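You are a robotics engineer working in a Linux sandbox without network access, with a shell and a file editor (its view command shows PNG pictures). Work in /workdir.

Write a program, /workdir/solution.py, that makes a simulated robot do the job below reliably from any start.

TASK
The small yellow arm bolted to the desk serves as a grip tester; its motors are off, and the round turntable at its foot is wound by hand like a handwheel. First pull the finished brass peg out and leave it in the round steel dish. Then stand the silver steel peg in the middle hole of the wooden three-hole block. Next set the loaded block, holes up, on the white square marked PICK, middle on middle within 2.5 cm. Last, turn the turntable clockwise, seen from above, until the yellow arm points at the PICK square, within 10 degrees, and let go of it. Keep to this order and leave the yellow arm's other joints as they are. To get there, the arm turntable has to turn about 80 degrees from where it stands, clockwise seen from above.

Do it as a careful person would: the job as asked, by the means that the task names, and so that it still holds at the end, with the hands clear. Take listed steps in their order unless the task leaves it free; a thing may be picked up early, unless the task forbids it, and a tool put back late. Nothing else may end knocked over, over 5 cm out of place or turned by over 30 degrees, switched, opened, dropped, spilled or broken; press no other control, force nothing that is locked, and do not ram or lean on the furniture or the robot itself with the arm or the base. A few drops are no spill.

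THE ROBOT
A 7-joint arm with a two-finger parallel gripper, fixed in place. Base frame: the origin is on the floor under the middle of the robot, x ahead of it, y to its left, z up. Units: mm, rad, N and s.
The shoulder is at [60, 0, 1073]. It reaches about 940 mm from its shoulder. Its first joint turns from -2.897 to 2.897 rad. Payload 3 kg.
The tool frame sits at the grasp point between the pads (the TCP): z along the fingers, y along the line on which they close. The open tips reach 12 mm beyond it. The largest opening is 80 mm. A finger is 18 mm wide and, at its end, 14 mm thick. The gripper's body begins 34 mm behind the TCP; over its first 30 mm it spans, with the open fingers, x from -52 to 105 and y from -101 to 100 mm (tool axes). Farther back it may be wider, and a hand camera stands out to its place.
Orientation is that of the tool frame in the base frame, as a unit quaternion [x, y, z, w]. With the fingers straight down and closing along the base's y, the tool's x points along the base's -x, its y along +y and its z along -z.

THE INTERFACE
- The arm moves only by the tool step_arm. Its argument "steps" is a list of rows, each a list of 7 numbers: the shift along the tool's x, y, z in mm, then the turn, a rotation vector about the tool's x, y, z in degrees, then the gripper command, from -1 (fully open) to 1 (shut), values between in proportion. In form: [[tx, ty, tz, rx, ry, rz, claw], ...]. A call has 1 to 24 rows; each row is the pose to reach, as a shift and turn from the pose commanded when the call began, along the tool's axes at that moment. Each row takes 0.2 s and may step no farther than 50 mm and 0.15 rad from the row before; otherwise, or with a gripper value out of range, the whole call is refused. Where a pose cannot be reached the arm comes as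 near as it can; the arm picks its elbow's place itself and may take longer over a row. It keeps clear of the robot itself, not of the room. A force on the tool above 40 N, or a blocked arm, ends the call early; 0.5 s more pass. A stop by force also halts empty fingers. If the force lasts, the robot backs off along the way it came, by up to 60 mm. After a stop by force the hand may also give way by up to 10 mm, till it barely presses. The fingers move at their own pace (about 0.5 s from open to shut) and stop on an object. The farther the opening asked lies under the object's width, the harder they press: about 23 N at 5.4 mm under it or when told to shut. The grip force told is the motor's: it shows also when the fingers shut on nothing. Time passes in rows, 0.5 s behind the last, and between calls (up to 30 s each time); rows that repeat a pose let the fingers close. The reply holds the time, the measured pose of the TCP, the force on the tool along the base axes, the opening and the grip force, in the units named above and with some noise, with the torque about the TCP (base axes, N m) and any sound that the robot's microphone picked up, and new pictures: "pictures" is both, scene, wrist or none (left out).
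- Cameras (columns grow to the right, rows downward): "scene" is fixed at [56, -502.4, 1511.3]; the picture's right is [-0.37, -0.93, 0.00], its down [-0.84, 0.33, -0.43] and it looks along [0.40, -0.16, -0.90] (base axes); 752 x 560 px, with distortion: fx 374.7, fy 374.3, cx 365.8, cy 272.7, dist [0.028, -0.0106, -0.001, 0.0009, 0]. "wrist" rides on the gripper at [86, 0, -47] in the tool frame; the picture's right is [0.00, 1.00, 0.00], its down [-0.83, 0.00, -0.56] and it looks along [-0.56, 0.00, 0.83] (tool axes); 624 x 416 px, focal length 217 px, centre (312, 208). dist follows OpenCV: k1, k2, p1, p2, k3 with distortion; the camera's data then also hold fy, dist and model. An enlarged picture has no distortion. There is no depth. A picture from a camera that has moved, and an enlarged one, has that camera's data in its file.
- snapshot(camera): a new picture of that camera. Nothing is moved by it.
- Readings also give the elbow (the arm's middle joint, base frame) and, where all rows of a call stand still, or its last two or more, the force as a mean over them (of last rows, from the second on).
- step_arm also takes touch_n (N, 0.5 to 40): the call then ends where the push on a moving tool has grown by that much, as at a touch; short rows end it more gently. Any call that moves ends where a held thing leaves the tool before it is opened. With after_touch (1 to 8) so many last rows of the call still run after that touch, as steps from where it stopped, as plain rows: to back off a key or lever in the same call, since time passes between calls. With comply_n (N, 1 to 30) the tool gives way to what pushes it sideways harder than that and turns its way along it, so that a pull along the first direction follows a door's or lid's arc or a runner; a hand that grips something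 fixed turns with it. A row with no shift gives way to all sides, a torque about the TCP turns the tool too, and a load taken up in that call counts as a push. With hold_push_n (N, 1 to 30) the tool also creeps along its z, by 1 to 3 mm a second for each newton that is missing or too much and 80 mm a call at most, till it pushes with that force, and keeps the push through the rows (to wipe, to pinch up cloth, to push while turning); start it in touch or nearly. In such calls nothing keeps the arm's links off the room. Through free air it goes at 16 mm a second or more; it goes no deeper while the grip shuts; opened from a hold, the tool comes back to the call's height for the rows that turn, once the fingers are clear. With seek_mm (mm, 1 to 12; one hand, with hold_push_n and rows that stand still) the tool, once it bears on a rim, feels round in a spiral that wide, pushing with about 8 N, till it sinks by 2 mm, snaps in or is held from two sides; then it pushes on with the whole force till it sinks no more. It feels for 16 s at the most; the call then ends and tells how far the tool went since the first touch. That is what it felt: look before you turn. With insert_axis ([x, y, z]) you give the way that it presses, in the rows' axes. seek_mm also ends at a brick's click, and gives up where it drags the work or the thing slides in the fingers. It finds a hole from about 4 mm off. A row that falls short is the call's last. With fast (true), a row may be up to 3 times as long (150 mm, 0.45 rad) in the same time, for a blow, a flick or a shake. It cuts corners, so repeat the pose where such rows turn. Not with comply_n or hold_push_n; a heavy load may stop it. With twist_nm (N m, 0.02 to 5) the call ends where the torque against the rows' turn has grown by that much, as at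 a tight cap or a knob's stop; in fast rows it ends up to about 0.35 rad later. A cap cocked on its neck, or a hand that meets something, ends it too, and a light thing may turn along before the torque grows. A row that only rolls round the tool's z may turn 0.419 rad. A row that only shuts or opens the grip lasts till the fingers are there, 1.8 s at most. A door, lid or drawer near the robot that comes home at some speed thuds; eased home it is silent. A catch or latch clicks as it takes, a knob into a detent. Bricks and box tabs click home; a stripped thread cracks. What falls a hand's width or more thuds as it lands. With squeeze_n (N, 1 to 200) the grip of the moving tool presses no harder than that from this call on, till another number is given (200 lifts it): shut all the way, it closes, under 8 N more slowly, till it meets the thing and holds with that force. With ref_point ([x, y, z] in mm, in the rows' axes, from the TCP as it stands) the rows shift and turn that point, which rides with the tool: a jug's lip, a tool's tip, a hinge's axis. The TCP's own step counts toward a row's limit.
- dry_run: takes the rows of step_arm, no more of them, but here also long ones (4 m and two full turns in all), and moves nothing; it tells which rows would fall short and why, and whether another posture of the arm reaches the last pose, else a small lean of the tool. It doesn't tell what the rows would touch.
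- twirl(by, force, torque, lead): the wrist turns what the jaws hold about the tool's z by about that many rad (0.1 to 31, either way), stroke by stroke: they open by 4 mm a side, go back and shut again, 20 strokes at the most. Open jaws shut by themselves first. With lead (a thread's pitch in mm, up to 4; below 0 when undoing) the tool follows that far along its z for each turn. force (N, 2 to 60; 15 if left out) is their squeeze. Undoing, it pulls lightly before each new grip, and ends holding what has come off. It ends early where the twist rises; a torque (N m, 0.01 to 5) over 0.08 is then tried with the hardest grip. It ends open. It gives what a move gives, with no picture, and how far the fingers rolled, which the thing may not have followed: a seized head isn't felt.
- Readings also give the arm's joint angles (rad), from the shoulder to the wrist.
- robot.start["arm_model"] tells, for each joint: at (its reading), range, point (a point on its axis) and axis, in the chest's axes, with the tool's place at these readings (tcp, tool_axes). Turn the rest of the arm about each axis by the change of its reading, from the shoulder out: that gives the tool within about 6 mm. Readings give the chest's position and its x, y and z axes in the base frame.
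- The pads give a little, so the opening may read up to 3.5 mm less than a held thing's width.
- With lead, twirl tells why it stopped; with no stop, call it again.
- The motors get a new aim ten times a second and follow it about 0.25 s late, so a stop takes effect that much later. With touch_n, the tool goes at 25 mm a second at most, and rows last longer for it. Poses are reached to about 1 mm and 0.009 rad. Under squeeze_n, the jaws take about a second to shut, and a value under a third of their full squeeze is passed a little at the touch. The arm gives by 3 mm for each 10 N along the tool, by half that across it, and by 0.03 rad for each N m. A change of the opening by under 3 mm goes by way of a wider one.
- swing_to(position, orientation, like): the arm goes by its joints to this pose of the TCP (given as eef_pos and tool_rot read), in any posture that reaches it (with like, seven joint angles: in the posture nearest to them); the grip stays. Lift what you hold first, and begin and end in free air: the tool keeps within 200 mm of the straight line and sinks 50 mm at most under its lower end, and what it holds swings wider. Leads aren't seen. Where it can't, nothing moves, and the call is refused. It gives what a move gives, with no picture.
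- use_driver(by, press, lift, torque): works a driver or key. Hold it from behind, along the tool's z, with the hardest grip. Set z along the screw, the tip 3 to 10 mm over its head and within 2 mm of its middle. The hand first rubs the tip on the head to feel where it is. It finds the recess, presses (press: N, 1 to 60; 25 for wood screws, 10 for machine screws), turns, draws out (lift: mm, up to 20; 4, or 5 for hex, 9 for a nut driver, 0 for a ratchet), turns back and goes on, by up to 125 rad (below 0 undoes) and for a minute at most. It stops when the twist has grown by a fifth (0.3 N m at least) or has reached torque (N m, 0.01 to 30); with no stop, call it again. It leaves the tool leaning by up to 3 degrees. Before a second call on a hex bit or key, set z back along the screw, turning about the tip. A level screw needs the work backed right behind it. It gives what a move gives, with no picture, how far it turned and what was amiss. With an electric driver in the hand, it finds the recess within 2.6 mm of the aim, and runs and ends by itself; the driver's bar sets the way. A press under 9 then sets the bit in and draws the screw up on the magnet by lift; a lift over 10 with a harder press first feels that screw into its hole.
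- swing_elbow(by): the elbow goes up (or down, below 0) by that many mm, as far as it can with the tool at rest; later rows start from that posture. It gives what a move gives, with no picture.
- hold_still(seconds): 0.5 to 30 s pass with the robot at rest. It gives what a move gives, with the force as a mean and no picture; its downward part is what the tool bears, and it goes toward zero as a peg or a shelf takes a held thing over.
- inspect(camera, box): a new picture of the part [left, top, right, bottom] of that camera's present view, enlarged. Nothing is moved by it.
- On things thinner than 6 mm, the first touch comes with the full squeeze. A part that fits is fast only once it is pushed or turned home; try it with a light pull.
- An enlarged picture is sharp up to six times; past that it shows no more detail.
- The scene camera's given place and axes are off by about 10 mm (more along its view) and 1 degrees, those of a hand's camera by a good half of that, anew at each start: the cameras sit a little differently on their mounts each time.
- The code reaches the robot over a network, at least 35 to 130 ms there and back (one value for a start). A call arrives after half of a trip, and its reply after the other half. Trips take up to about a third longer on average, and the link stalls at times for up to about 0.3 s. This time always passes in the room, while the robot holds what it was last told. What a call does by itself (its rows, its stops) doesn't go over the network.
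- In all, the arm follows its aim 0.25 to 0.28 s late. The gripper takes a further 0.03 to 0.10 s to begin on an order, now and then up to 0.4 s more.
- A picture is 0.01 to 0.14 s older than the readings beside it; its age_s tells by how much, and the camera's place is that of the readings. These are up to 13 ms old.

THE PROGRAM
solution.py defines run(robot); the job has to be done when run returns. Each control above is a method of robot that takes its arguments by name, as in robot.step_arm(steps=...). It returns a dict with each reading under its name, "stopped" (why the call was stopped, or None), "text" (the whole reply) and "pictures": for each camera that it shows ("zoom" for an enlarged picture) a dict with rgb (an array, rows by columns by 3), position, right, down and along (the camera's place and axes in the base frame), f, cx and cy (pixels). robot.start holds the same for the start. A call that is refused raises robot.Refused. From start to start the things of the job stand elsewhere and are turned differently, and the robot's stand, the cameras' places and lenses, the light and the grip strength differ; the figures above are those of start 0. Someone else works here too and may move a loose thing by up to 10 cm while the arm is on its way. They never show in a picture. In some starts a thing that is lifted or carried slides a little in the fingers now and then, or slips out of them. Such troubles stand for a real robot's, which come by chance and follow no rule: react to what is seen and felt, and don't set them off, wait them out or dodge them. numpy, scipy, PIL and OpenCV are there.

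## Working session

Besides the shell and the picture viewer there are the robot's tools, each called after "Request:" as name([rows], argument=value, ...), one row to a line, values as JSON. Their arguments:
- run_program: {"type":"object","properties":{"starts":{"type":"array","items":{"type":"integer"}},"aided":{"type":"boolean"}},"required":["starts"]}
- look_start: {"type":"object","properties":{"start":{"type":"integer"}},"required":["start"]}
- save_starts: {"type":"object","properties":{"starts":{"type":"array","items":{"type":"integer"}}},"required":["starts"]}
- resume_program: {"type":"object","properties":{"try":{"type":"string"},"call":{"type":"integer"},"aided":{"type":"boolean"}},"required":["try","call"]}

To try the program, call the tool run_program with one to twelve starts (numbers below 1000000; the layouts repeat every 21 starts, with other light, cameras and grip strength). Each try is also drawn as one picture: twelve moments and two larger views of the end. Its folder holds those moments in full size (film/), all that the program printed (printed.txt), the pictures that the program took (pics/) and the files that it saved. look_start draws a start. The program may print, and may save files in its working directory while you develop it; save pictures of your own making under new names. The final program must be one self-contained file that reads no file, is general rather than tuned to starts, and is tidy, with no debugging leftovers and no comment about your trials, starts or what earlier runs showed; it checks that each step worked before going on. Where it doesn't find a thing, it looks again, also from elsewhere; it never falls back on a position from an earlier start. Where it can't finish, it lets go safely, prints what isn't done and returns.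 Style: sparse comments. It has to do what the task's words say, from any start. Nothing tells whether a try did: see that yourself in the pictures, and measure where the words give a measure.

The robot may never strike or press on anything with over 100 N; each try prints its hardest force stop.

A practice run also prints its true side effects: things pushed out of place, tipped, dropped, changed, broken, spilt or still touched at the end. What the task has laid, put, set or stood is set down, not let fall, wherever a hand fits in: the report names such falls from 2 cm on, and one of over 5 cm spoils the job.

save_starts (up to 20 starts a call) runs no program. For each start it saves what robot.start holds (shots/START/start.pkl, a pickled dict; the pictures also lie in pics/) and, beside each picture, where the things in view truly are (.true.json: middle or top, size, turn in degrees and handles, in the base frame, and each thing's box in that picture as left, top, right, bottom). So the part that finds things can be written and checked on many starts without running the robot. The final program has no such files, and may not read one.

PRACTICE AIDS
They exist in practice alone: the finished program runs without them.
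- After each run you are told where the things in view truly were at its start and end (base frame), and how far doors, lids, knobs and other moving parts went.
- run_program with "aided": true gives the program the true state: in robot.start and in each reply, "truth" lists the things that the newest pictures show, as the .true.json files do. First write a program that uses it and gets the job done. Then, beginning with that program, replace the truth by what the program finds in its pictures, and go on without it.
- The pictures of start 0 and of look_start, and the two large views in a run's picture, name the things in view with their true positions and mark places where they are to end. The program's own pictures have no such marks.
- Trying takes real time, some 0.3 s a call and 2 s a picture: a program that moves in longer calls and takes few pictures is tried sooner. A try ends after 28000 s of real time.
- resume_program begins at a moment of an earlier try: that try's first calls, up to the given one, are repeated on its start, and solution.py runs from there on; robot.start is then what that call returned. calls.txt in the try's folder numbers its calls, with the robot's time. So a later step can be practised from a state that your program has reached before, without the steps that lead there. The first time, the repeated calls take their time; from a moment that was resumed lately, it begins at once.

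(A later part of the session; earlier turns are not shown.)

```bash
cd /workdir; cat dev/p2_things.py; cat dev/tail.py
```

```text
# ---------------------------------------------------------------- things

class Model:
    """What a thing looks like. `looks` is given about its middle with z up; `attitude` lays the thing that way."""

    def __init__(self, size, looks, edges, period, attitude=np.eye(3), freedom=(8, 8, 0, 0, 0, 0.2)):
        self.size, self.looks, self.edges, self.attitude = np.array(size, float), looks, edges, attitude
        self.period, self.height, self.freedom = period, np.abs(attitude[2]) @ self.size, freedom
        reach = np.hypot(*self.size[:2]) / 2
        self.yaws = np.arange(0, period, min(4.0 / reach, 15 * DEG)) if period else np.zeros(1)

    def search(self, views, centre, floor, span, count=1, within=None):
        spacing = np.clip(self.size[:2].min() / 12, 2.5, 4)
        return [Thing(self, place, yaw, score) for score, place, yaw in
                search(views, self.looks, at(centre, floor + self.height / 2), span, spacing, self.yaws, count, within)]


class Thing(Box):
    def __init__(self, model, place, yaw, score=1.0):
        super().__init__(place, model.size, rz(yaw) @ model.attitude)
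        self.model, self.yaw, self.score = model, yaw, score

    def likeness(self, *views):
        return [value[0] for value in likeness(views, self.model.looks, self.centre[None], self.yaw)]

    def refined(self, views, reaches=(2.5, 2, 1.2)):
        """From a rough place to an exact one. The score tells how well the edges are borne out."""
        model, best = self.model, Thing(self.model, self.centre, self.yaw, 0.0)
        yaws = self.yaw + np.arange(-3, 4) * model.yaws[1] / 2 if model.period else model.yaws
        twists = (0, -0.2, 0.2) if model in UPRIGHT.values() else (0,)
        starts = [(place, yaw + twist) for score, place, yaw in search(views, model.looks, self.centre, 8, 1, yaws)
                  for twist in twists if score > 0.15]
        for place, yaw in starts + [(self.centre, self.yaw)]:
            (p, R), support = fit(views, model.edges, (place, rz(yaw) @ model.attitude), model.freedom, reaches)
            if support > best.score + 0.02:
                best = Thing(model, p, azimuth(R @ model.attitude[0]), support)
                best.R = R
        return best


def disc(radius, z):
    return np.vstack([ring((0, 0), radius * k / 3, z, 6 * k) for k in (1, 2, 3)])


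def circle(radius, z):
    points = ring((0, 0), radius, z, 48)
    return outline(np.vstack([points, points[:1]]), counts=(1, 1))


PEG_EDGES = box_edges(PEG - 0.4)
PEG_PARTS = [PEG_EDGES[np.trunc(PEG_EDGES[:, :2, 2].mean(1) / 29) == end] for end in (-1, 0, 1)]


def peg_looks(metal, length, height):
    return [(metal, patch(length / 2 - 2, PEG[0] / 2 - 2, 5, height / 2)),
            ("not " + metal, frame(length / 2 + 4, PEG[0] / 2 + 4, 6, height / 2))]


def standing_peg(metal):
    return Model(PEG, peg_looks(metal, PEG[0], PEG[2]), PEG_EDGES[PEG_EDGES[:, :2, 2].min(1) > -15], np.pi / 2)


def fallen_peg(metal, slope):
    looks = [(kind, points @ turn([0, slope, 0])) for kind, points in peg_looks(metal, PEG[2], PEG[0])]
    period, freedom = (2 * np.pi, (4, 8, 8, 0.2, 0.15, 0.25)) if slope else (np.pi, (0, 8, 8, 0.2, 0, 0))
    return Model(PEG, looks, PEG_EDGES, period, turn([0, np.pi / 2 - slope, 0]), freedom)


HOLES = np.array([[k * HOLE_PITCH, 0, BLOCK[2] / 2] for k in (0, -1, 1)])
PLATE = np.array([150.0, 150.0, 8.0])
METALS = ("brass", "steel")
UPRIGHT = {metal: standing_peg(metal) for metal in METALS}
LYING = {metal: fallen_peg(metal, 0) for metal in METALS}
LEANING = {metal: [fallen_peg(metal, slope * DEG) for slope in (16, 33, 52)] for metal in METALS}
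MODELS = {
    "sticker": Model([STICKER, STICKER, 0], [("white", np.vstack([frame(27.5, 27.5, 9, 0), patch(5, 5, 10, 0)])),
                                             ("not white", frame(32.5, 32.5, 9, 0))],
                     square(np.zeros(3), STICKER), np.pi / 2, freedom=(10, 10, 20, 0.1, 0.1, 0.2)),
    "block": Model(BLOCK, [("wood", np.vstack([frame(72, 22, 12, 13), patch(25, 10, 50, 13)])), ("not wood", frame(80, 30, 12, 13)),
                           ("not wood", np.vstack([hole + patch(3, 3, 6, 0) for hole in HOLES]))],
                   np.vstack([box_edges(BLOCK - 0.6)] + [square(hole, HOLE) for hole in HOLES]), np.pi),
    "dish": Model([2 * DISH_RADIUS, 2 * DISH_RADIUS, DISH_RIM - DESK],
                  [("steel", disc(54, 17)), ("not steel", ring((0, 0), 64, 17, 30))], circle(DISH_RADIUS, 17), 0),
    "stop button": Model([76, 76, 56], [("red", disc(16, 55)), ("not red", ring((0, 0), 27, 55, 12)),
                                        ("not desk", frame(31, 31, 8, 28))], None, np.pi / 2),
    "foot plate": Model(PLATE, [("yellow", patch(20, 20, 10, 90)), ("steel", frame(70, 70, 14, 4)), ("desk", frame(81, 81, 16, 4)),
                                ("not desk", disc(45, 4))], box_edges(PLATE), np.pi / 2),
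}


def link(a, b, width, height):
    """A link of the yellow arm between two joints, given as (forward, up)."""
    a, b = np.array([a[0], 0, a[1]], float), np.array([b[0], 0, b[1]], float)
    return Box((a + b) / 2, [np.linalg.norm(b - a) + height * 0.7, width, height], turn([0, -azimuth((b - a)[::2]), 0]))


LINKS = [Box([0, 0, 862], [62, 72, 68]), link((0, 875), (86, 998), 62, 42), link((86, 998), (216, 998), 54, 36)]
CLAW = Box([218, 0, 945], [40, 75, 84])
SIDE_PLATES = [Box(box.centre + [0, side * (box.half[1] - 2), 0], [2 * box.half[0] - 6, 4, 2 * box.half[2] - 6], box.R)
               for box in LINKS for side in (-1, 1)]


def arm_heading(views, axis):
    """Where the yellow arm points, and the share of its side plates that the pictures show in yellow."""
    def agreement(heading):
        plates = [box.placed(at(axis, 0), rz(heading)) for box in SIDE_PLATES]
        masks = [view.cover(plates) & (view.open > 0) for view in views]
        yellow = sum(view.map("yellow")[mask].sum() for view, mask in zip(views, masks))
        area = sum(mask.sum() for mask in masks)
        return yellow - 0.3 * area, yellow / max(area, 1)

    heading = max(np.arange(0, 360, 4) * DEG, key=agreement)
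    heading = max(heading + np.arange(-4, 4.1, 0.5) * DEG, key=agreement)
    return heading, agreement(heading)[1]


def rims_before_fingers(block):
    """The parts of a held block's long upper edges that neither the fingers nor the peg hide."""
    rims = np.vstack([outline((BLOCK - 0.6) / 2 * [[-1, side, 1], [1, side, 1]], counts=(36, 36)) for side in (-1, 1)])
    return [rims[rims[:, 0] @ block.R[0] + block.centre[0] > 16]]


def blemish(view, peg):
    """The sharpest step along the middle of the peg's side, which is smooth if the peg is really there."""
    sight = (view.place()[0] - peg.centre) @ peg.R
    line = np.c_[np.full(35, np.sign(sight[0]) * PEG[0] / 2), np.zeros(35), np.linspace(-26, 26, 35)]
    pixels = view.project((line[:, None] + patch(0, 2, 1, 0)) @ peg.R.T + peg.centre)
    shades = sample(view.logs, pixels).mean(1)[sample(view.open, pixels).min(1) > 0.99]
    return np.linalg.norm(shades[2:] - shades[:-2], axis=1).max(initial=0) if abs(sight[0]) > 20 else 0.1


def in_hand(view, held, parts):
    """How well the picture bears out the likeliest seat of a held box on the tool, and that seat."""
    p, R = view.pose
    parts = [edges @ held.R.T for edges in parts]
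    down = R.T @ -UP * [1, 0, 1]

    def trial(slide, pivot, play, reaches, doubt):
        swung = R @ turn([0, pivot, 0])
        freedom = (play, 0.7, play, 0.004, 0.04 * bool(pivot), 0)
        pose, support = fit([view], np.vstack(parts), (p + swung @ (held.centre + slide * down), swung), freedom, reaches, 1.2)
        seat = Box(pose[0], 2 * held.half, pose[1] @ held.R).seen_from(p, R)
        doubt += 0.01 * np.linalg.norm(np.cross(seat.centre - held.centre, down)) + (seat.distance(np.array([0, 0, 4])) > 8)
        if len(parts) > 1:
            doubt += np.clip(blemish(view, seat.placed(p, R)) - 0.1, 0, 0.25)
        return 0.3 * support + 0.7 * np.mean([borne_out(view, edges, pose) for edges in parts]) - doubt, seat

    trials = [trial(0, 0, 0.6, (2, 1.2), 0)]
    if trials[0][0] < 0.88:
        trials += [trial(slide, 0, 1.5, (2.5, 1.2), 0.04) for slide in (-3, 1.5, *range(3, 34, 3))]
    if max(support for support, _ in trials) < 0.8:
        trials += [trial(slide, side * pivot, 3, (3.5, 2, 1.2), 0.1 + 0.6 * pivot) for slide in (0, 6, 12, 18, 24)
                   for pivot in (0.05, 0.16, 0.28, 0.42, 0.6) for side in (-1, 1)]
    return max(trials, key=lambda found: found[0])


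def by_its_foot(view, peg):
    """A held upright peg, shifted sideways to where the picture shows its lower end."""
    p, R = view.pose
    edges = PEG_EDGES @ peg.R.T
    (centre, _), support = fit([view], edges[edges[:, :2].mean(1) @ R[2] < -5], (p + R @ peg.centre, R), (2, 1, 0, 0, 0, 0), (2, 1.2))
    return Box((centre - p) @ R, PEG, peg.R) if support > 0.6 else peg


# ======== DEV TAIL
import json, time, traceback
LIMIT=520
LOG=open('log.jsonl','w')
np.set_printoptions(precision=1,suppress=True,linewidth=200)
def log(*a):
    LOG.write(json.dumps(['note','[%d] '%SPY.n+' '.join(str(np.round(x,2)) if isinstance(x,float) else str(x) for x in a)])+'\n'); LOG.flush()
TN={'brass':'brass peg','steel':'steel peg','block':'peg block','dish':'steel parts dish','foot plate':'arm turntable','stop button':'emergency stop knob'}
class Spy:
    def __init__(s,r):
        s.r=r; s.start=r.start; s.Refused=r.Refused; s.T={}; s.n=0; s.take(r.start)
    def take(s,o):
        for t in o.get('truth',[]):
            if t['name']!='test cube':
                old=s.T.get(t['name'])
                s.T[t['name']]=t
                if old and 'centre' in t and t['name'] in('brass peg','steel peg','peg block','steel parts dish') and 'JOB' in globals():
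                    h=TN.get(JOB.holding)
                    if np.abs(np.array(t['centre'])-old['centre']).max()>2 and t['name']!=h and not(h=='peg block' and t['name']=='steel peg'): log('MOVED',t['name'],old['centre'],'->',t['centre'],t['yaw'],t['tilt'])
    def __getattr__(s,name):
        def f(**kw):
            if s.n>LIMIT: raise RuntimeError('dev call limit')
            o=getattr(s.r,name)(**kw); s.n+=1
            s.take(o)
            LOG.write(json.dumps([name,s.n,{k:(v if k!='steps' else v[-1]) for k,v in kw.items()},{k:v for k,v in o.items() if k not in('pictures','truth')},{k:v for k,v in s.T.items() if k in list(TN.values())+['pick sticker']}])+'\n'); LOG.flush()
            if o.get('stopped') and 'touch_n' not in kw: log('STOPPED',o['stopped'],o['contact_force'])
            return o
        return f
def err(name,t):
    T=SPY.T.get(TN[name])
    if T is None or t is None: return str(None if t is None else t.centre)
    d=t.centre-T['centre']
    return '%s err %s yaw %.1f sc %.2f'%('lying' if t.model in LYING.values() else 'leaning %.0f/%s'%(np.degrees(np.arccos(t.R[2,2])),T['tilt']) if t.model in sum(LEANING.values(),[]) else '',d[:3 if name in('brass','steel') else 2],wrap(t.yaw/DEG-T.get('yaw',0),(t.model.period or 1e-6)/DEG) if 'yaw' in T else 0,t.score)
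def after(name,fn):
    old=getattr(Job,name)
    def f(self,*a,**k):
        t=time.time(); r=old(self,*a,**k); fn(self,r,time.time()-t,*a); return r
    setattr(Job,name,f)
def before(name):
    old=getattr(Job,name)
    def f(self,*a,**k):
        log('>>',name,*[x for x in a if isinstance(x,str)])
        try: return old(self,*a,**k)
        except Exception as e:
            if not getattr(e,'told',0): log('!!',name,repr(e)); e.told=1
            raise
    setattr(Job,name,f)
for n in('move_brass','move_steel','move_block','wind','survey','set_down','free_hand','stand_steel_up','unwind','drag','look_about'): before(n)
def stock(j,r,t,*a):
    log('stock %.1fs'%t,'clutter',len(j.clutter),'theta',j.aim_error()/DEG,SPY.T.get('arm turntable',{}).get('now'),'pick',j.pick.centre-SPY.T.get('pick sticker',{}).get('top',0),'mount',j.eye.lens.mount[:3])
    for n,x in j.things.items(): log('    ',n,err(n,x),[round(float(g.score),2) for g in j.guesses.get(n,[])])
    json.dump(dict(clutter=j.clutter.tolist(),obst=j.obstacles().tolist()),open('stock%d.json'%SPY.n,'w'))
after('take_stock',stock)
_ah=arm_heading
def arm_heading(*a):
    r=_ah(*a); log('  heading agreement %.2f'%r[1]); return r
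_bf=by_its_foot
def by_its_foot(v,peg):
    r=_bf(v,peg); log('  foot shift',r.centre-peg.centre); return r
_ih=in_hand
def in_hand(v,held,e):
    r=_ih(v,held,e); log('  in_hand %.2f'%r[0],r[1].centre-held.centre,turn_of(r[1].R@held.R.T)/DEG); return r
_ref=Thing.refined; _lik=Thing.likeness; LAST={}
def ref(s,*a,**k): LAST['t']=r=_ref(s,*a,**k); return r
def lik(s,*a): LAST['l']=r=_lik(s,*a); return r
Thing.refined=ref; Thing.likeness=lik
after('measure',lambda j,r,t,n,*a:log('  measure',n,r,err(n,j.things[n] if r else LAST['t']),'col %.2f shown %.2f'%tuple(LAST['l'])))
_gl=Job.glance
def gl(j):
    old=dict(j.things); _gl(j)
    for n in old:
        if j.things[n] is not old[n]: log('  GLANCE moved',n,old[n].centre,'->',j.things[n].centre,err(n,j.things[n]))
Job.glance=gl
def fl(j,r,t,*a):
    T=SPY.T.get(TN[j.holding]); w=j.held.placed(*j.arm.pose)
    log('  held',j.held.centre,'tilt %.1f'%np.degrees(np.arccos(min(1,abs(w.R[2,2])))),*(('true',(T['centre']-j.arm.p)@j.arm.R,T['tilt']) if T else ()))
after('feel_load',fl)
after('choose',lambda j,r,t,*a:log('  choose %.1fs cost %.0f of %d'%(t,r[0],len(a[0])),r[1][0],'head %.0f tilt %.0f'%(tilt_and_heading(*r[1])[1]/DEG,np.linalg.norm(tilt_and_heading(*r[1])[0])/DEG),*r[2:]) if len(a)>1 or r[0]>20 else None)
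_feel=Arm.feel
def feel(self,shift,*a):
    p=self.p; r=_feel(self,shift,*a); log('  feel',r,shift,'went',self.p-p,'z',self.p[2]); return r
Arm.feel=feel
_run,_Job=run,Job
class Job(_Job):
    def __init__(s,r):
        global JOB
        super().__init__(r); JOB=s
def run(robot):
    global SPY
    SPY=Spy(robot)
    try: _run(SPY)
    except Exception as e: log(traceback.format_exc()[-900:]); print("CRASH",repr(e))
    log('END',JOB.arm.p,SPY.T.get('arm turntable',{}).get('now'))
```

```bash
cd /workdir; cat dev/p3_bench.py
```

```text
# ---------------------------------------------------------------- the bench

# Views of the PICK square: heading from the robot's own, distance, slant.
WIDE_VIEWS = ((0, 470, 28), (-80, 450, 30), (90, 440, 30))
NEAR_VIEWS = ((180, 180, 30), (90, 180, 30), (0, 180, 30))
LOOSE = ("block", "dish", "brass", "steel")


class Eye:
    def __init__(self, robot, arm):
        self.robot, self.arm, self.lens = robot, arm, Lens()
        self.wide = View(robot.start["pictures"]["wrist"], self.lens, arm.pose)
        self.blur = 6.0

    def snapshot(self):
        self.arm.rest()
        self.wide = View(self.robot.snapshot(camera="wrist")["pictures"]["wrist"], self.lens, self.arm.pose)
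        return self.wide

    def zoom(self, *boxes):
        self.arm.rest()
        corners = [box.grown(14).seen_from(*self.arm.pose).placed(*self.wide.pose).corners() for box in boxes]
        size = np.array(self.wide.open.shape[::-1])
        pixels = self.wide.project(np.vstack(corners)).clip(0, size)
        half = size / 2 * np.clip((np.ptp(pixels, axis=0) / size).max(), 1 / 6, 1)
        middle = ((pixels.min(0) + pixels.max(0)) / 2).clip(half, size - half)
        reply = self.robot.inspect(camera="wrist", box=[int(round(v)) for v in (*(middle - half), *(middle + half))])
        return View(reply["pictures"]["zoom"], self.lens, self.arm.pose)


def crowding(gap):
    return 4 * max(0, 14 - gap) + 20 * max(0, 4 - gap)


def distinct(things):
    kept = []
    for thing in things:
        if all(apart(thing.centre, other.centre) > 7 for other in kept):
            kept.append(thing)
    return kept


def overlook(bearing):
    return at(SHOULDER + rz(bearing) @ [470, 0, 0], 1130), tool(bearing, -10 * DEG)


class Bench:
    """Where things are on the desk, and how the hand gets about among them."""

    def __init__(self, robot):
        self.arm = Arm(robot)
        self.eye = Eye(robot, self.arm)
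        self.things, self.guesses, self.strayed = {}, {}, {}
        self.clutter = self.doubtful = np.zeros((0, 3))
        self.holding = self.held = self.pick = self.desk = self.heading = None
        self.ready, self.surveys, self.failures = False, 0, []

    # Room

    def load(self):
        return [self.held] if self.holding else []

    def yellow_arm(self):
        foot = at(self.things["foot plate"].centre, 0), rz(self.heading)
        return [box.placed(*foot) for box in LINKS + [CLAW]]

    def outlines(self):
        knobs = [Box(at(thing.centre, KNOB_TOP - 14), [42, 42, 28]) for name, thing in self.things.items() if name == "stop button"]
        return [thing for name, thing in self.things.items() if name != self.holding] + knobs

    def obstacles(self, *skip):
        points = [self.clutter]
        for name, thing in self.things.items():
            if name in skip or self.carried(name):
                continue
            if name == "dish":
                points += [ring(thing.centre, DISH_RADIUS - 6 * k, DISH_RIM - 14 * k) for k in range(3)]
            elif name == "stop button":
                points += [thing.surface()] + [ring(thing.centre, radius, KNOB_TOP - drop, 24) for radius, drop in
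                                               ((7, 0), (KNOB_RADIUS, 0), (KNOB_RADIUS, 14))]
            else:
                points.append(thing.surface(10 if name == "foot plate" else 6))
        if self.heading is not None:
            points += [box.grown(5).surface(12) for box in self.yellow_arm()]
            points += [ring(self.things["foot plate"].centre, 56, DESK + z) for z in (20, 36, 52, 66)]
        return np.vstack(points)

    def hole_of(self, name):
        """Which hole a peg stands in; 0 is the middle one."""
        peg, block = self.things.get(name), self.things.get("block")
        if peg is None or block is None or peg.model is not UPRIGHT.get(name):
            return None
        return next((k for k, hole in enumerate(HOLES) if apart(block.centre + block.R @ hole, peg.centre) < 12), None)

    def in_dish(self, name):
        peg, dish = self.things.get(name), self.things.get("dish")
        return name in METALS and peg is not None and dish is not None and apart(peg.centre, dish.centre) < DISH_RADIUS - 12

    def carried(self, name):
        return name == self.holding or (self.holding == "block" and self.hole_of(name) is not None)

    def fallen(self, name):
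        return name in METALS and name in self.things and self.things[name].model is not UPRIGHT[name]

    def route(self, goal):
        """The lowest way to a pose that keeps the hand and its load off everything."""
        start, points = self.arm.aim, self.obstacles()
        boxes = HAND + fingers(self.arm.width) + fingers(40 * (1 - self.arm.claw)) * (not self.holding) + self.load()
        sag = [Box(box.centre - 12 * goal[1][2], 2 * box.half, box.R) for box in self.load()]
        middle = blend(start, goal, [0.5])[0]
        side = np.cross(UP, goal[0] - start[0]) / max(apart(goal[0], start[0]), 1e-6)
        ways = sorted(itertools.product((0, 10, 20, 35, 50, 70, 100, 140, 200, 280), (0, -70, 70, -140, 140, -220, 220)),
                      key=lambda way: way[0] + 0.2 * abs(way[1]))
        ends = [clearance(pose, boxes, points) - 1 for pose in (start, goal)]
        if ends[1] < 2:
            return None
        for margin in (10 if self.holding else 20, 6, 2):
            for rise, detour in ways:
                z = max(start[0][2], goal[0][2]) + rise
                via = [(at(start[0], z), start[1]), (at(middle[0] + detour * side, z), middle[1]), (at(goal[0], z), goal[1])]
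                across = chain(via, 20, 0.15)
                if margin > 2 and not all(within_reach(*pose) for pose in across[:-1]):
                    continue
                if all(clearance(pose, boxes + sag, points) >= margin for pose in via + across) and all(
                        clearance(pose, boxes, points) >= min(margin, least)
                        for least, end, top in zip(ends, (start, goal), via[::2]) for pose in between(end, top, 20)):
                    return [pose for pose, last in zip(via, [start] + via) if not same(pose, last)] + [goal] * (not same(goal, via[2]))
        return None

    def cost(self, option):
        cost, pose = option[:2]
        failed = sum(np.linalg.norm(pose[0] - p) < 8 and np.linalg.norm(turn_of(pose[1].T @ R)) < 0.15 for p, R in self.failures)
        return cost + 3 * swing_between(self.arm.pose, pose) + strain(*pose) + 25 * failed

    def choose(self, options, hover=0.0):
        """The cheapest of the (cost, pose, ...) options that the arm can get to from `hover` above."""
        for option in sorted(options, key=self.cost)[:12]:
            way = self.route(raised(option[1], hover))
            if way is not None and self.arm.can_follow(*way, option[1]):
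                return option
        raise Retry("no way to get there")

    def travel(self, goal):
        way = self.route(goal)
        if way is None:
            raise Retry("no way to get there")
        self.arm.go(*way, goal, step=30 if self.holding else 45)

    # Looking

    def past_hand(self, view):
        return view.without([box.placed(*view.pose) for box in fingers(self.arm.width) + HAND[:1] + self.load()], self.eye.blur)

    def sticker_in(self, guess):
        view = self.past_hand(self.eye.zoom(guess.grown(12)))
        found = MODELS["sticker"].search([view], guess.centre, DESK, 24)
        return view, (found or [guess])[0].refined([view])

    def find_pick(self):
        arm, first = self.arm, azimuth(self.arm.p - SHOULDER)
        arm.set_opening(80)
        arm.swing(overlook(first))
        views, bearing, tried = [], first, []
        while len(tried) < 9:
            self.circle_to(overlook(bearing))
            tried.append(bearing)
            views.append(self.past_hand(self.eye.snapshot()))
            self.eye.lens.balance(views)
            for guess in MODELS["sticker"].search(views[-1:], arm.p, DESK, 700, 4):
                view, sticker = self.sticker_in(guess)
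                if sticker.score > 0.6 and read_word(view, (sticker.centre, sticker.R)) == "PICK":
                    return sticker
            toward = azimuth(desk_outline(views, arm.p).centre - SHOULDER)
            bearing = min((b for b in np.arange(-150, 151, 10) * DEG if min(abs(b - t) for t in tried) > 28 * DEG),
                          key=lambda b: abs(b - toward), default=first)
        raise GiveUp("the PICK square cannot be found")

    def circle_to(self, pose):
        bearings = np.linspace(azimuth(self.arm.p - SHOULDER), azimuth(pose[0] - SHOULDER), 6)[1:-1]
        far = abs(bearings[-1] - bearings[0]) > 0.3
        self.arm.go(*[overlook(bearing) for bearing in bearings if far], pose)

    def view_of_pick(self, heading, distance, slant):
        return looking_at(self.pick.centre, azimuth(self.pick.centre - SHOULDER) + heading * DEG, distance, slant * DEG)

    def begin(self):
        """Finds the PICK square, sets the camera right by it and takes stock of the desk."""
        self.things, self.desk, self.heading = {}, None, None
        self.pick, sightings, views = self.find_pick(), [], []

        def sight():
            view, sticker = self.sticker_in(Thing(MODELS["sticker"], at(self.pick.centre, DESK), azimuth(self.pick.R[:, 0])))
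            if sticker.score > 0.6:
                sightings.append(Sighting(view, sticker, azimuth(self.pick.R[:, 0])))
                self.pick, miss = calibrate(self.eye.lens, sightings)
                if miss > 0.6 and len(sightings) > 2:
                    sightings.pop()
                    self.pick = calibrate(self.eye.lens, sightings)[0]

        self.circle_to(self.view_of_pick(*WIDE_VIEWS[0]))
        for viewpoint in WIDE_VIEWS:
            self.arm.go(self.view_of_pick(*viewpoint))
            views.append(self.eye.snapshot())
            sight()
        self.eye.lens.balance(views)
        self.take_stock(views)
        for viewpoint in NEAR_VIEWS:
            if self.visit(self.view_of_pick(*viewpoint)):
                sight()
        self.eye.blur, self.things, self.heading = 2.5, {}, None
        self.take_stock(views)
        self.ready, self.doubtful = True, self.clutter

    def visit(self, pose):
        way = within_reach(*pose) and clearance(pose, HAND + fingers(80) + self.load(), self.obstacles()) > 10 and self.route(pose)
        if not way or not self.arm.can_follow(*way):
            return False
        self.arm.go(*way, step=30 if self.holding else 45)
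        return True

    def survey(self):
        """Looks at the desk from three sides, other ones each time, and finds everything anew."""
        self.surveys += 1
        shift = (0, 25, -20, 45)[self.surveys % 4]
        if not self.holding:
            self.arm.set_opening(80)
        views = [self.eye.snapshot() for heading, distance, slant in WIDE_VIEWS
                 if any(self.visit(self.view_of_pick(heading + s, distance, slant)) for s in (shift, 0))]
        if len(views) < 2:
            self.unwind()
            raise Retry("the desk could not be seen from enough sides")
        self.take_stock(views)

    def unwind(self):
        """Back to the plain posture, high over the near side of the desk."""
        arm, pose = self.arm, overlook(azimuth(self.pick.centre - SHOULDER))
        arm.step(chain([arm.aim, *(self.route(pose) or [arm.aim])], 30))
        arm.aim = arm.pose
        if arm.p[2] > pose[0][2] - 50:
            arm.swing(pose)

    def take_stock(self, pictures):
        views = [self.past_hand(view) for view in pictures]
        self.desk = self.desk or desk_outline(views, self.pick.centre)
        if "foot plate" not in self.things:
            plates = MODELS["foot plate"].search(views, self.pick.centre, DESK, 480, 3, self.desk)
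            if not plates:
                raise Retry("the yellow arm cannot be seen")
            self.things["foot plate"] = max((plate.refined(views, reaches=(6, 4, 2.5)) for plate in plates), key=lambda p: p.score)
        heading, agreement = arm_heading(views, self.things["foot plate"].centre)
        if self.heading is None or agreement > 0.25:
            self.heading = heading
        views = [view.without(self.yellow_arm(), 4) for view in views]
        for name in ("stop button",) + LOOSE:
            if name != self.holding:
                self.guesses[name] = self.find(name, views, self.pick.centre, 480)
                if self.guesses[name] and not self.still_there(name, views):
                    self.things[name] = self.guesses[name][0]
        cells = grid(self.pick.centre, 520, 520, 5, DESK + 14)
        views = [view.without(self.outlines(), 3) for view in views]
        (bare, seen), white = share(views, "desk", cells), share(views, "white", cells)[0]
        taken = (seen - bare - white > 0.66 * seen) & (self.desk.grown(-20).distance(cells) < 0)
        self.clutter = cells[ndimage.binary_opening(taken, np.ones((2, 2)))] + 11 * UP

    def still_there(self, name, views):
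        if name not in self.things:
            return False
        thing, best = self.things[name], self.guesses[name][0]
        if apart(thing.centre, best.centre) < 7 and thing.model is best.model:
            return True
        return thing.likeness(*views)[0] > max(0.3, best.score - 0.25)

    def find(self, name, views, centre, span):
        """The likeliest places of a thing, best first."""
        if name in MODELS:
            return [thing for thing in MODELS[name].search(views, centre, DESK, span, 2, self.desk.grown(30)) if thing.score > 0.3]
        supports = [(self.things[key], floor) for key, floor in (("block", BLOCK_TOP), ("dish", DISH_FLOOR), ("foot plate", DESK + PLATE[2]))
                    if key in self.things and key != self.holding and (name == "brass" or key == "block")]
        found = [thing for model in (UPRIGHT[name], LYING[name]) for thing in model.search(views, centre, DESK, span, 4, self.desk)]
        if name in self.strayed or self.fallen(name):
            found += [Thing(model, thing.centre, thing.yaw, 0.9 * thing.score) for model in LEANING[name]
                      for thing in model.search(views, centre, DESK, span, 3, self.desk)]
        found = [thing for thing in found if self.on_bare_desk(thing.centre)]
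        for thing in found:
            thing.score -= 0.25 * (np.linalg.norm((self.doubtful - thing.centre)[:, :2], axis=1) < 8).any()
        for support, floor in supports:
            if apart(support.centre, centre) < span + 75:
                room = Box(support.centre, 2 * support.half + [0, 0, 200], support.R)
                found += LYING[name].search(views, support.centre, floor, 75, 1, room)
                if floor == DISH_FLOOR:
                    found += UPRIGHT[name].search(views, support.centre, floor, 45, 1)
                if floor == BLOCK_TOP:
                    for hole in support.centre + HOLES @ support.R.T:
                        found += [Thing(thing.model, at(hole, thing.centre[2]), support.yaw, thing.score + 0.1)
                                  for thing in UPRIGHT[name].search(views, hole, floor - HOLE_DEPTH, 5)]
        return distinct(sorted((thing for thing in found if thing.score > 0.3), key=lambda thing: -thing.score))[:4]

    def on_bare_desk(self, place):
        return all(apart(place, thing.centre) > DISH_RADIUS - 6 if name == "dish" else thing.distance(at(place, thing.centre[2])) > -2
                   for name, thing in self.things.items() if name in MODELS and name != self.holding)

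    def glance(self):
        """Takes a picture and follows whatever it shows to have been moved."""
        view = self.past_hand(self.eye.snapshot())
        for name in LOOSE:
            thing = self.things.get(name)
            if thing is None or self.carried(name) or self.in_dish(name):
                continue
            taller = [other for other in self.outlines() if other is not thing and other.top() > thing.top() - 2]
            score, shown = thing.likeness(view.without(taller, 2))
            if score < 0.3 and (shown > 0.6 or name in MODELS):
                found = self.find(name, [view], thing.centre, 130)
                if found and found[0].score > (0.55 if name in MODELS else 0.68) and apart(found[0].centre, thing.centre) > 4:
                    self.things[name] = found[0]

    def measure(self, name, view=None):
        """Measures a thing from where the hand is; False if the picture does not bear it out."""
        thing = self.things[name]
        pegs = [self.things[key] for key in METALS if name in MODELS and key in self.things and key != self.holding]
        view = self.past_hand(view or self.eye.zoom(thing)).without(pegs, 2)
        found = thing.refined([view])
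        astray = name in METALS and (self.fallen(name) or name in self.strayed)
        if astray and (found.score < 0.8 or thing.model in LEANING[name]):
            rivals = [found] + [guess.refined([view]) for model in [LYING[name]] + LEANING[name]
                                for guess in model.search([view], thing.centre, max(thing.foot(), DESK), 35)]
            found = max((rival for rival in rivals if rival.model not in LEANING[name] or abs(rival.R[2, 2]) > 0.2),
                        key=lambda rival: rival.score - 0.1 * (rival.model in LEANING[name]), default=found)
        score, shown = found.likeness(view)
        if name in MODELS:
            sure = found.score > 0.45
        else:
            sure = found.score > 0.55 and found.score + score > 1.1
        if sure:
            self.things[name] = found
            self.strayed.pop(name, None)
            self.clutter = self.clutter[found.distance(self.clutter * [1, 1, 0] + found.centre * UP) > 8 * astray]
        return sure

    def viewpoints(self, thing):
        points, options = self.obstacles(), []
        target = at(thing.centre, thing.centre[2] + thing.model.height / 4)
        distance = 190 + 0.2 * thing.model.size.max() + 30 * bool(self.holding)
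        others = points[np.linalg.norm((points - thing.centre)[:, :2], axis=1) > thing.half[:2].max() + 8]
        for heading, slant in itertools.product(thing.yaw + np.arange(8) * np.pi / 4, (26, 40)):
            pose = looking_at(target, heading, distance, slant * DEG)
            if within_reach(*pose):
                sight = np.linspace(target, pose[0] + pose[1] @ CAMERA, 14)[1:]
                line_of_sight = np.linalg.norm(others[:, None] - sight, axis=2).min(initial=99)
                gap = clearance(pose, HAND + fingers(80) + self.load(), points)
                if gap > 15:
                    options.append((crowding(gap - 15) + 2 * max(0, 25 - line_of_sight) + (slant - 26) / 2, pose))
        return options

    def lose(self, name, place):
        self.things.pop(name, None)
        self.strayed.setdefault(name, at(place, DESK))

    def look_about(self, name):
        """Looks from all sides at where a thing was lost, and adds to the guesses."""
        place = self.strayed[name]
        bearing = azimuth(place - SHOULDER) + (0, 14, -14)[self.surveys % 3] * DEG
        self.things.pop(name, None)
        screens = self.yellow_arm() + [box for box in self.outlines() if box is not self.things.get("dish")]
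        views = [self.past_hand(self.eye.snapshot()).without(screens, 1) for quarter in range(-1, 3)
                 if self.visit(looking_at(place, bearing + quarter * np.pi / 2, 310, 20 * DEG))]
        found = self.find(name, views, place, 200) if views else []
        self.guesses[name] = sorted(found + self.guesses.get(name, []), key=lambda thing: -thing.score)

    def confirm(self, name):
        for _ in range(2):
            try:
                pose = self.choose(self.viewpoints(self.things[name]))[1]
            except Retry:
                return False
            self.travel(pose)
            self.glance()
            if self.measure(name):
                return True
            self.failures.append(pose)
        return False

    def examine(self, name):
        """A close look at a thing. Where it is not, the desk is searched again."""
        if not self.holding:
            self.arm.set_opening(80)
        for _ in range(4):
            if name in self.strayed:
                self.look_about(name)
            guesses = distinct(([self.things[name]] if name in self.things else []) + self.guesses.pop(name, []))[:3]
            for guess in guesses:
                self.things[name] = guess
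                if self.confirm(name):
                    return self.things[name]
                self.doubtful = np.vstack([self.doubtful, guess.centre])
            self.lose(name, (guesses + [self.pick])[0].centre)
            self.survey()
        raise GiveUp(f"the {NAMES[name]} cannot be found")
```

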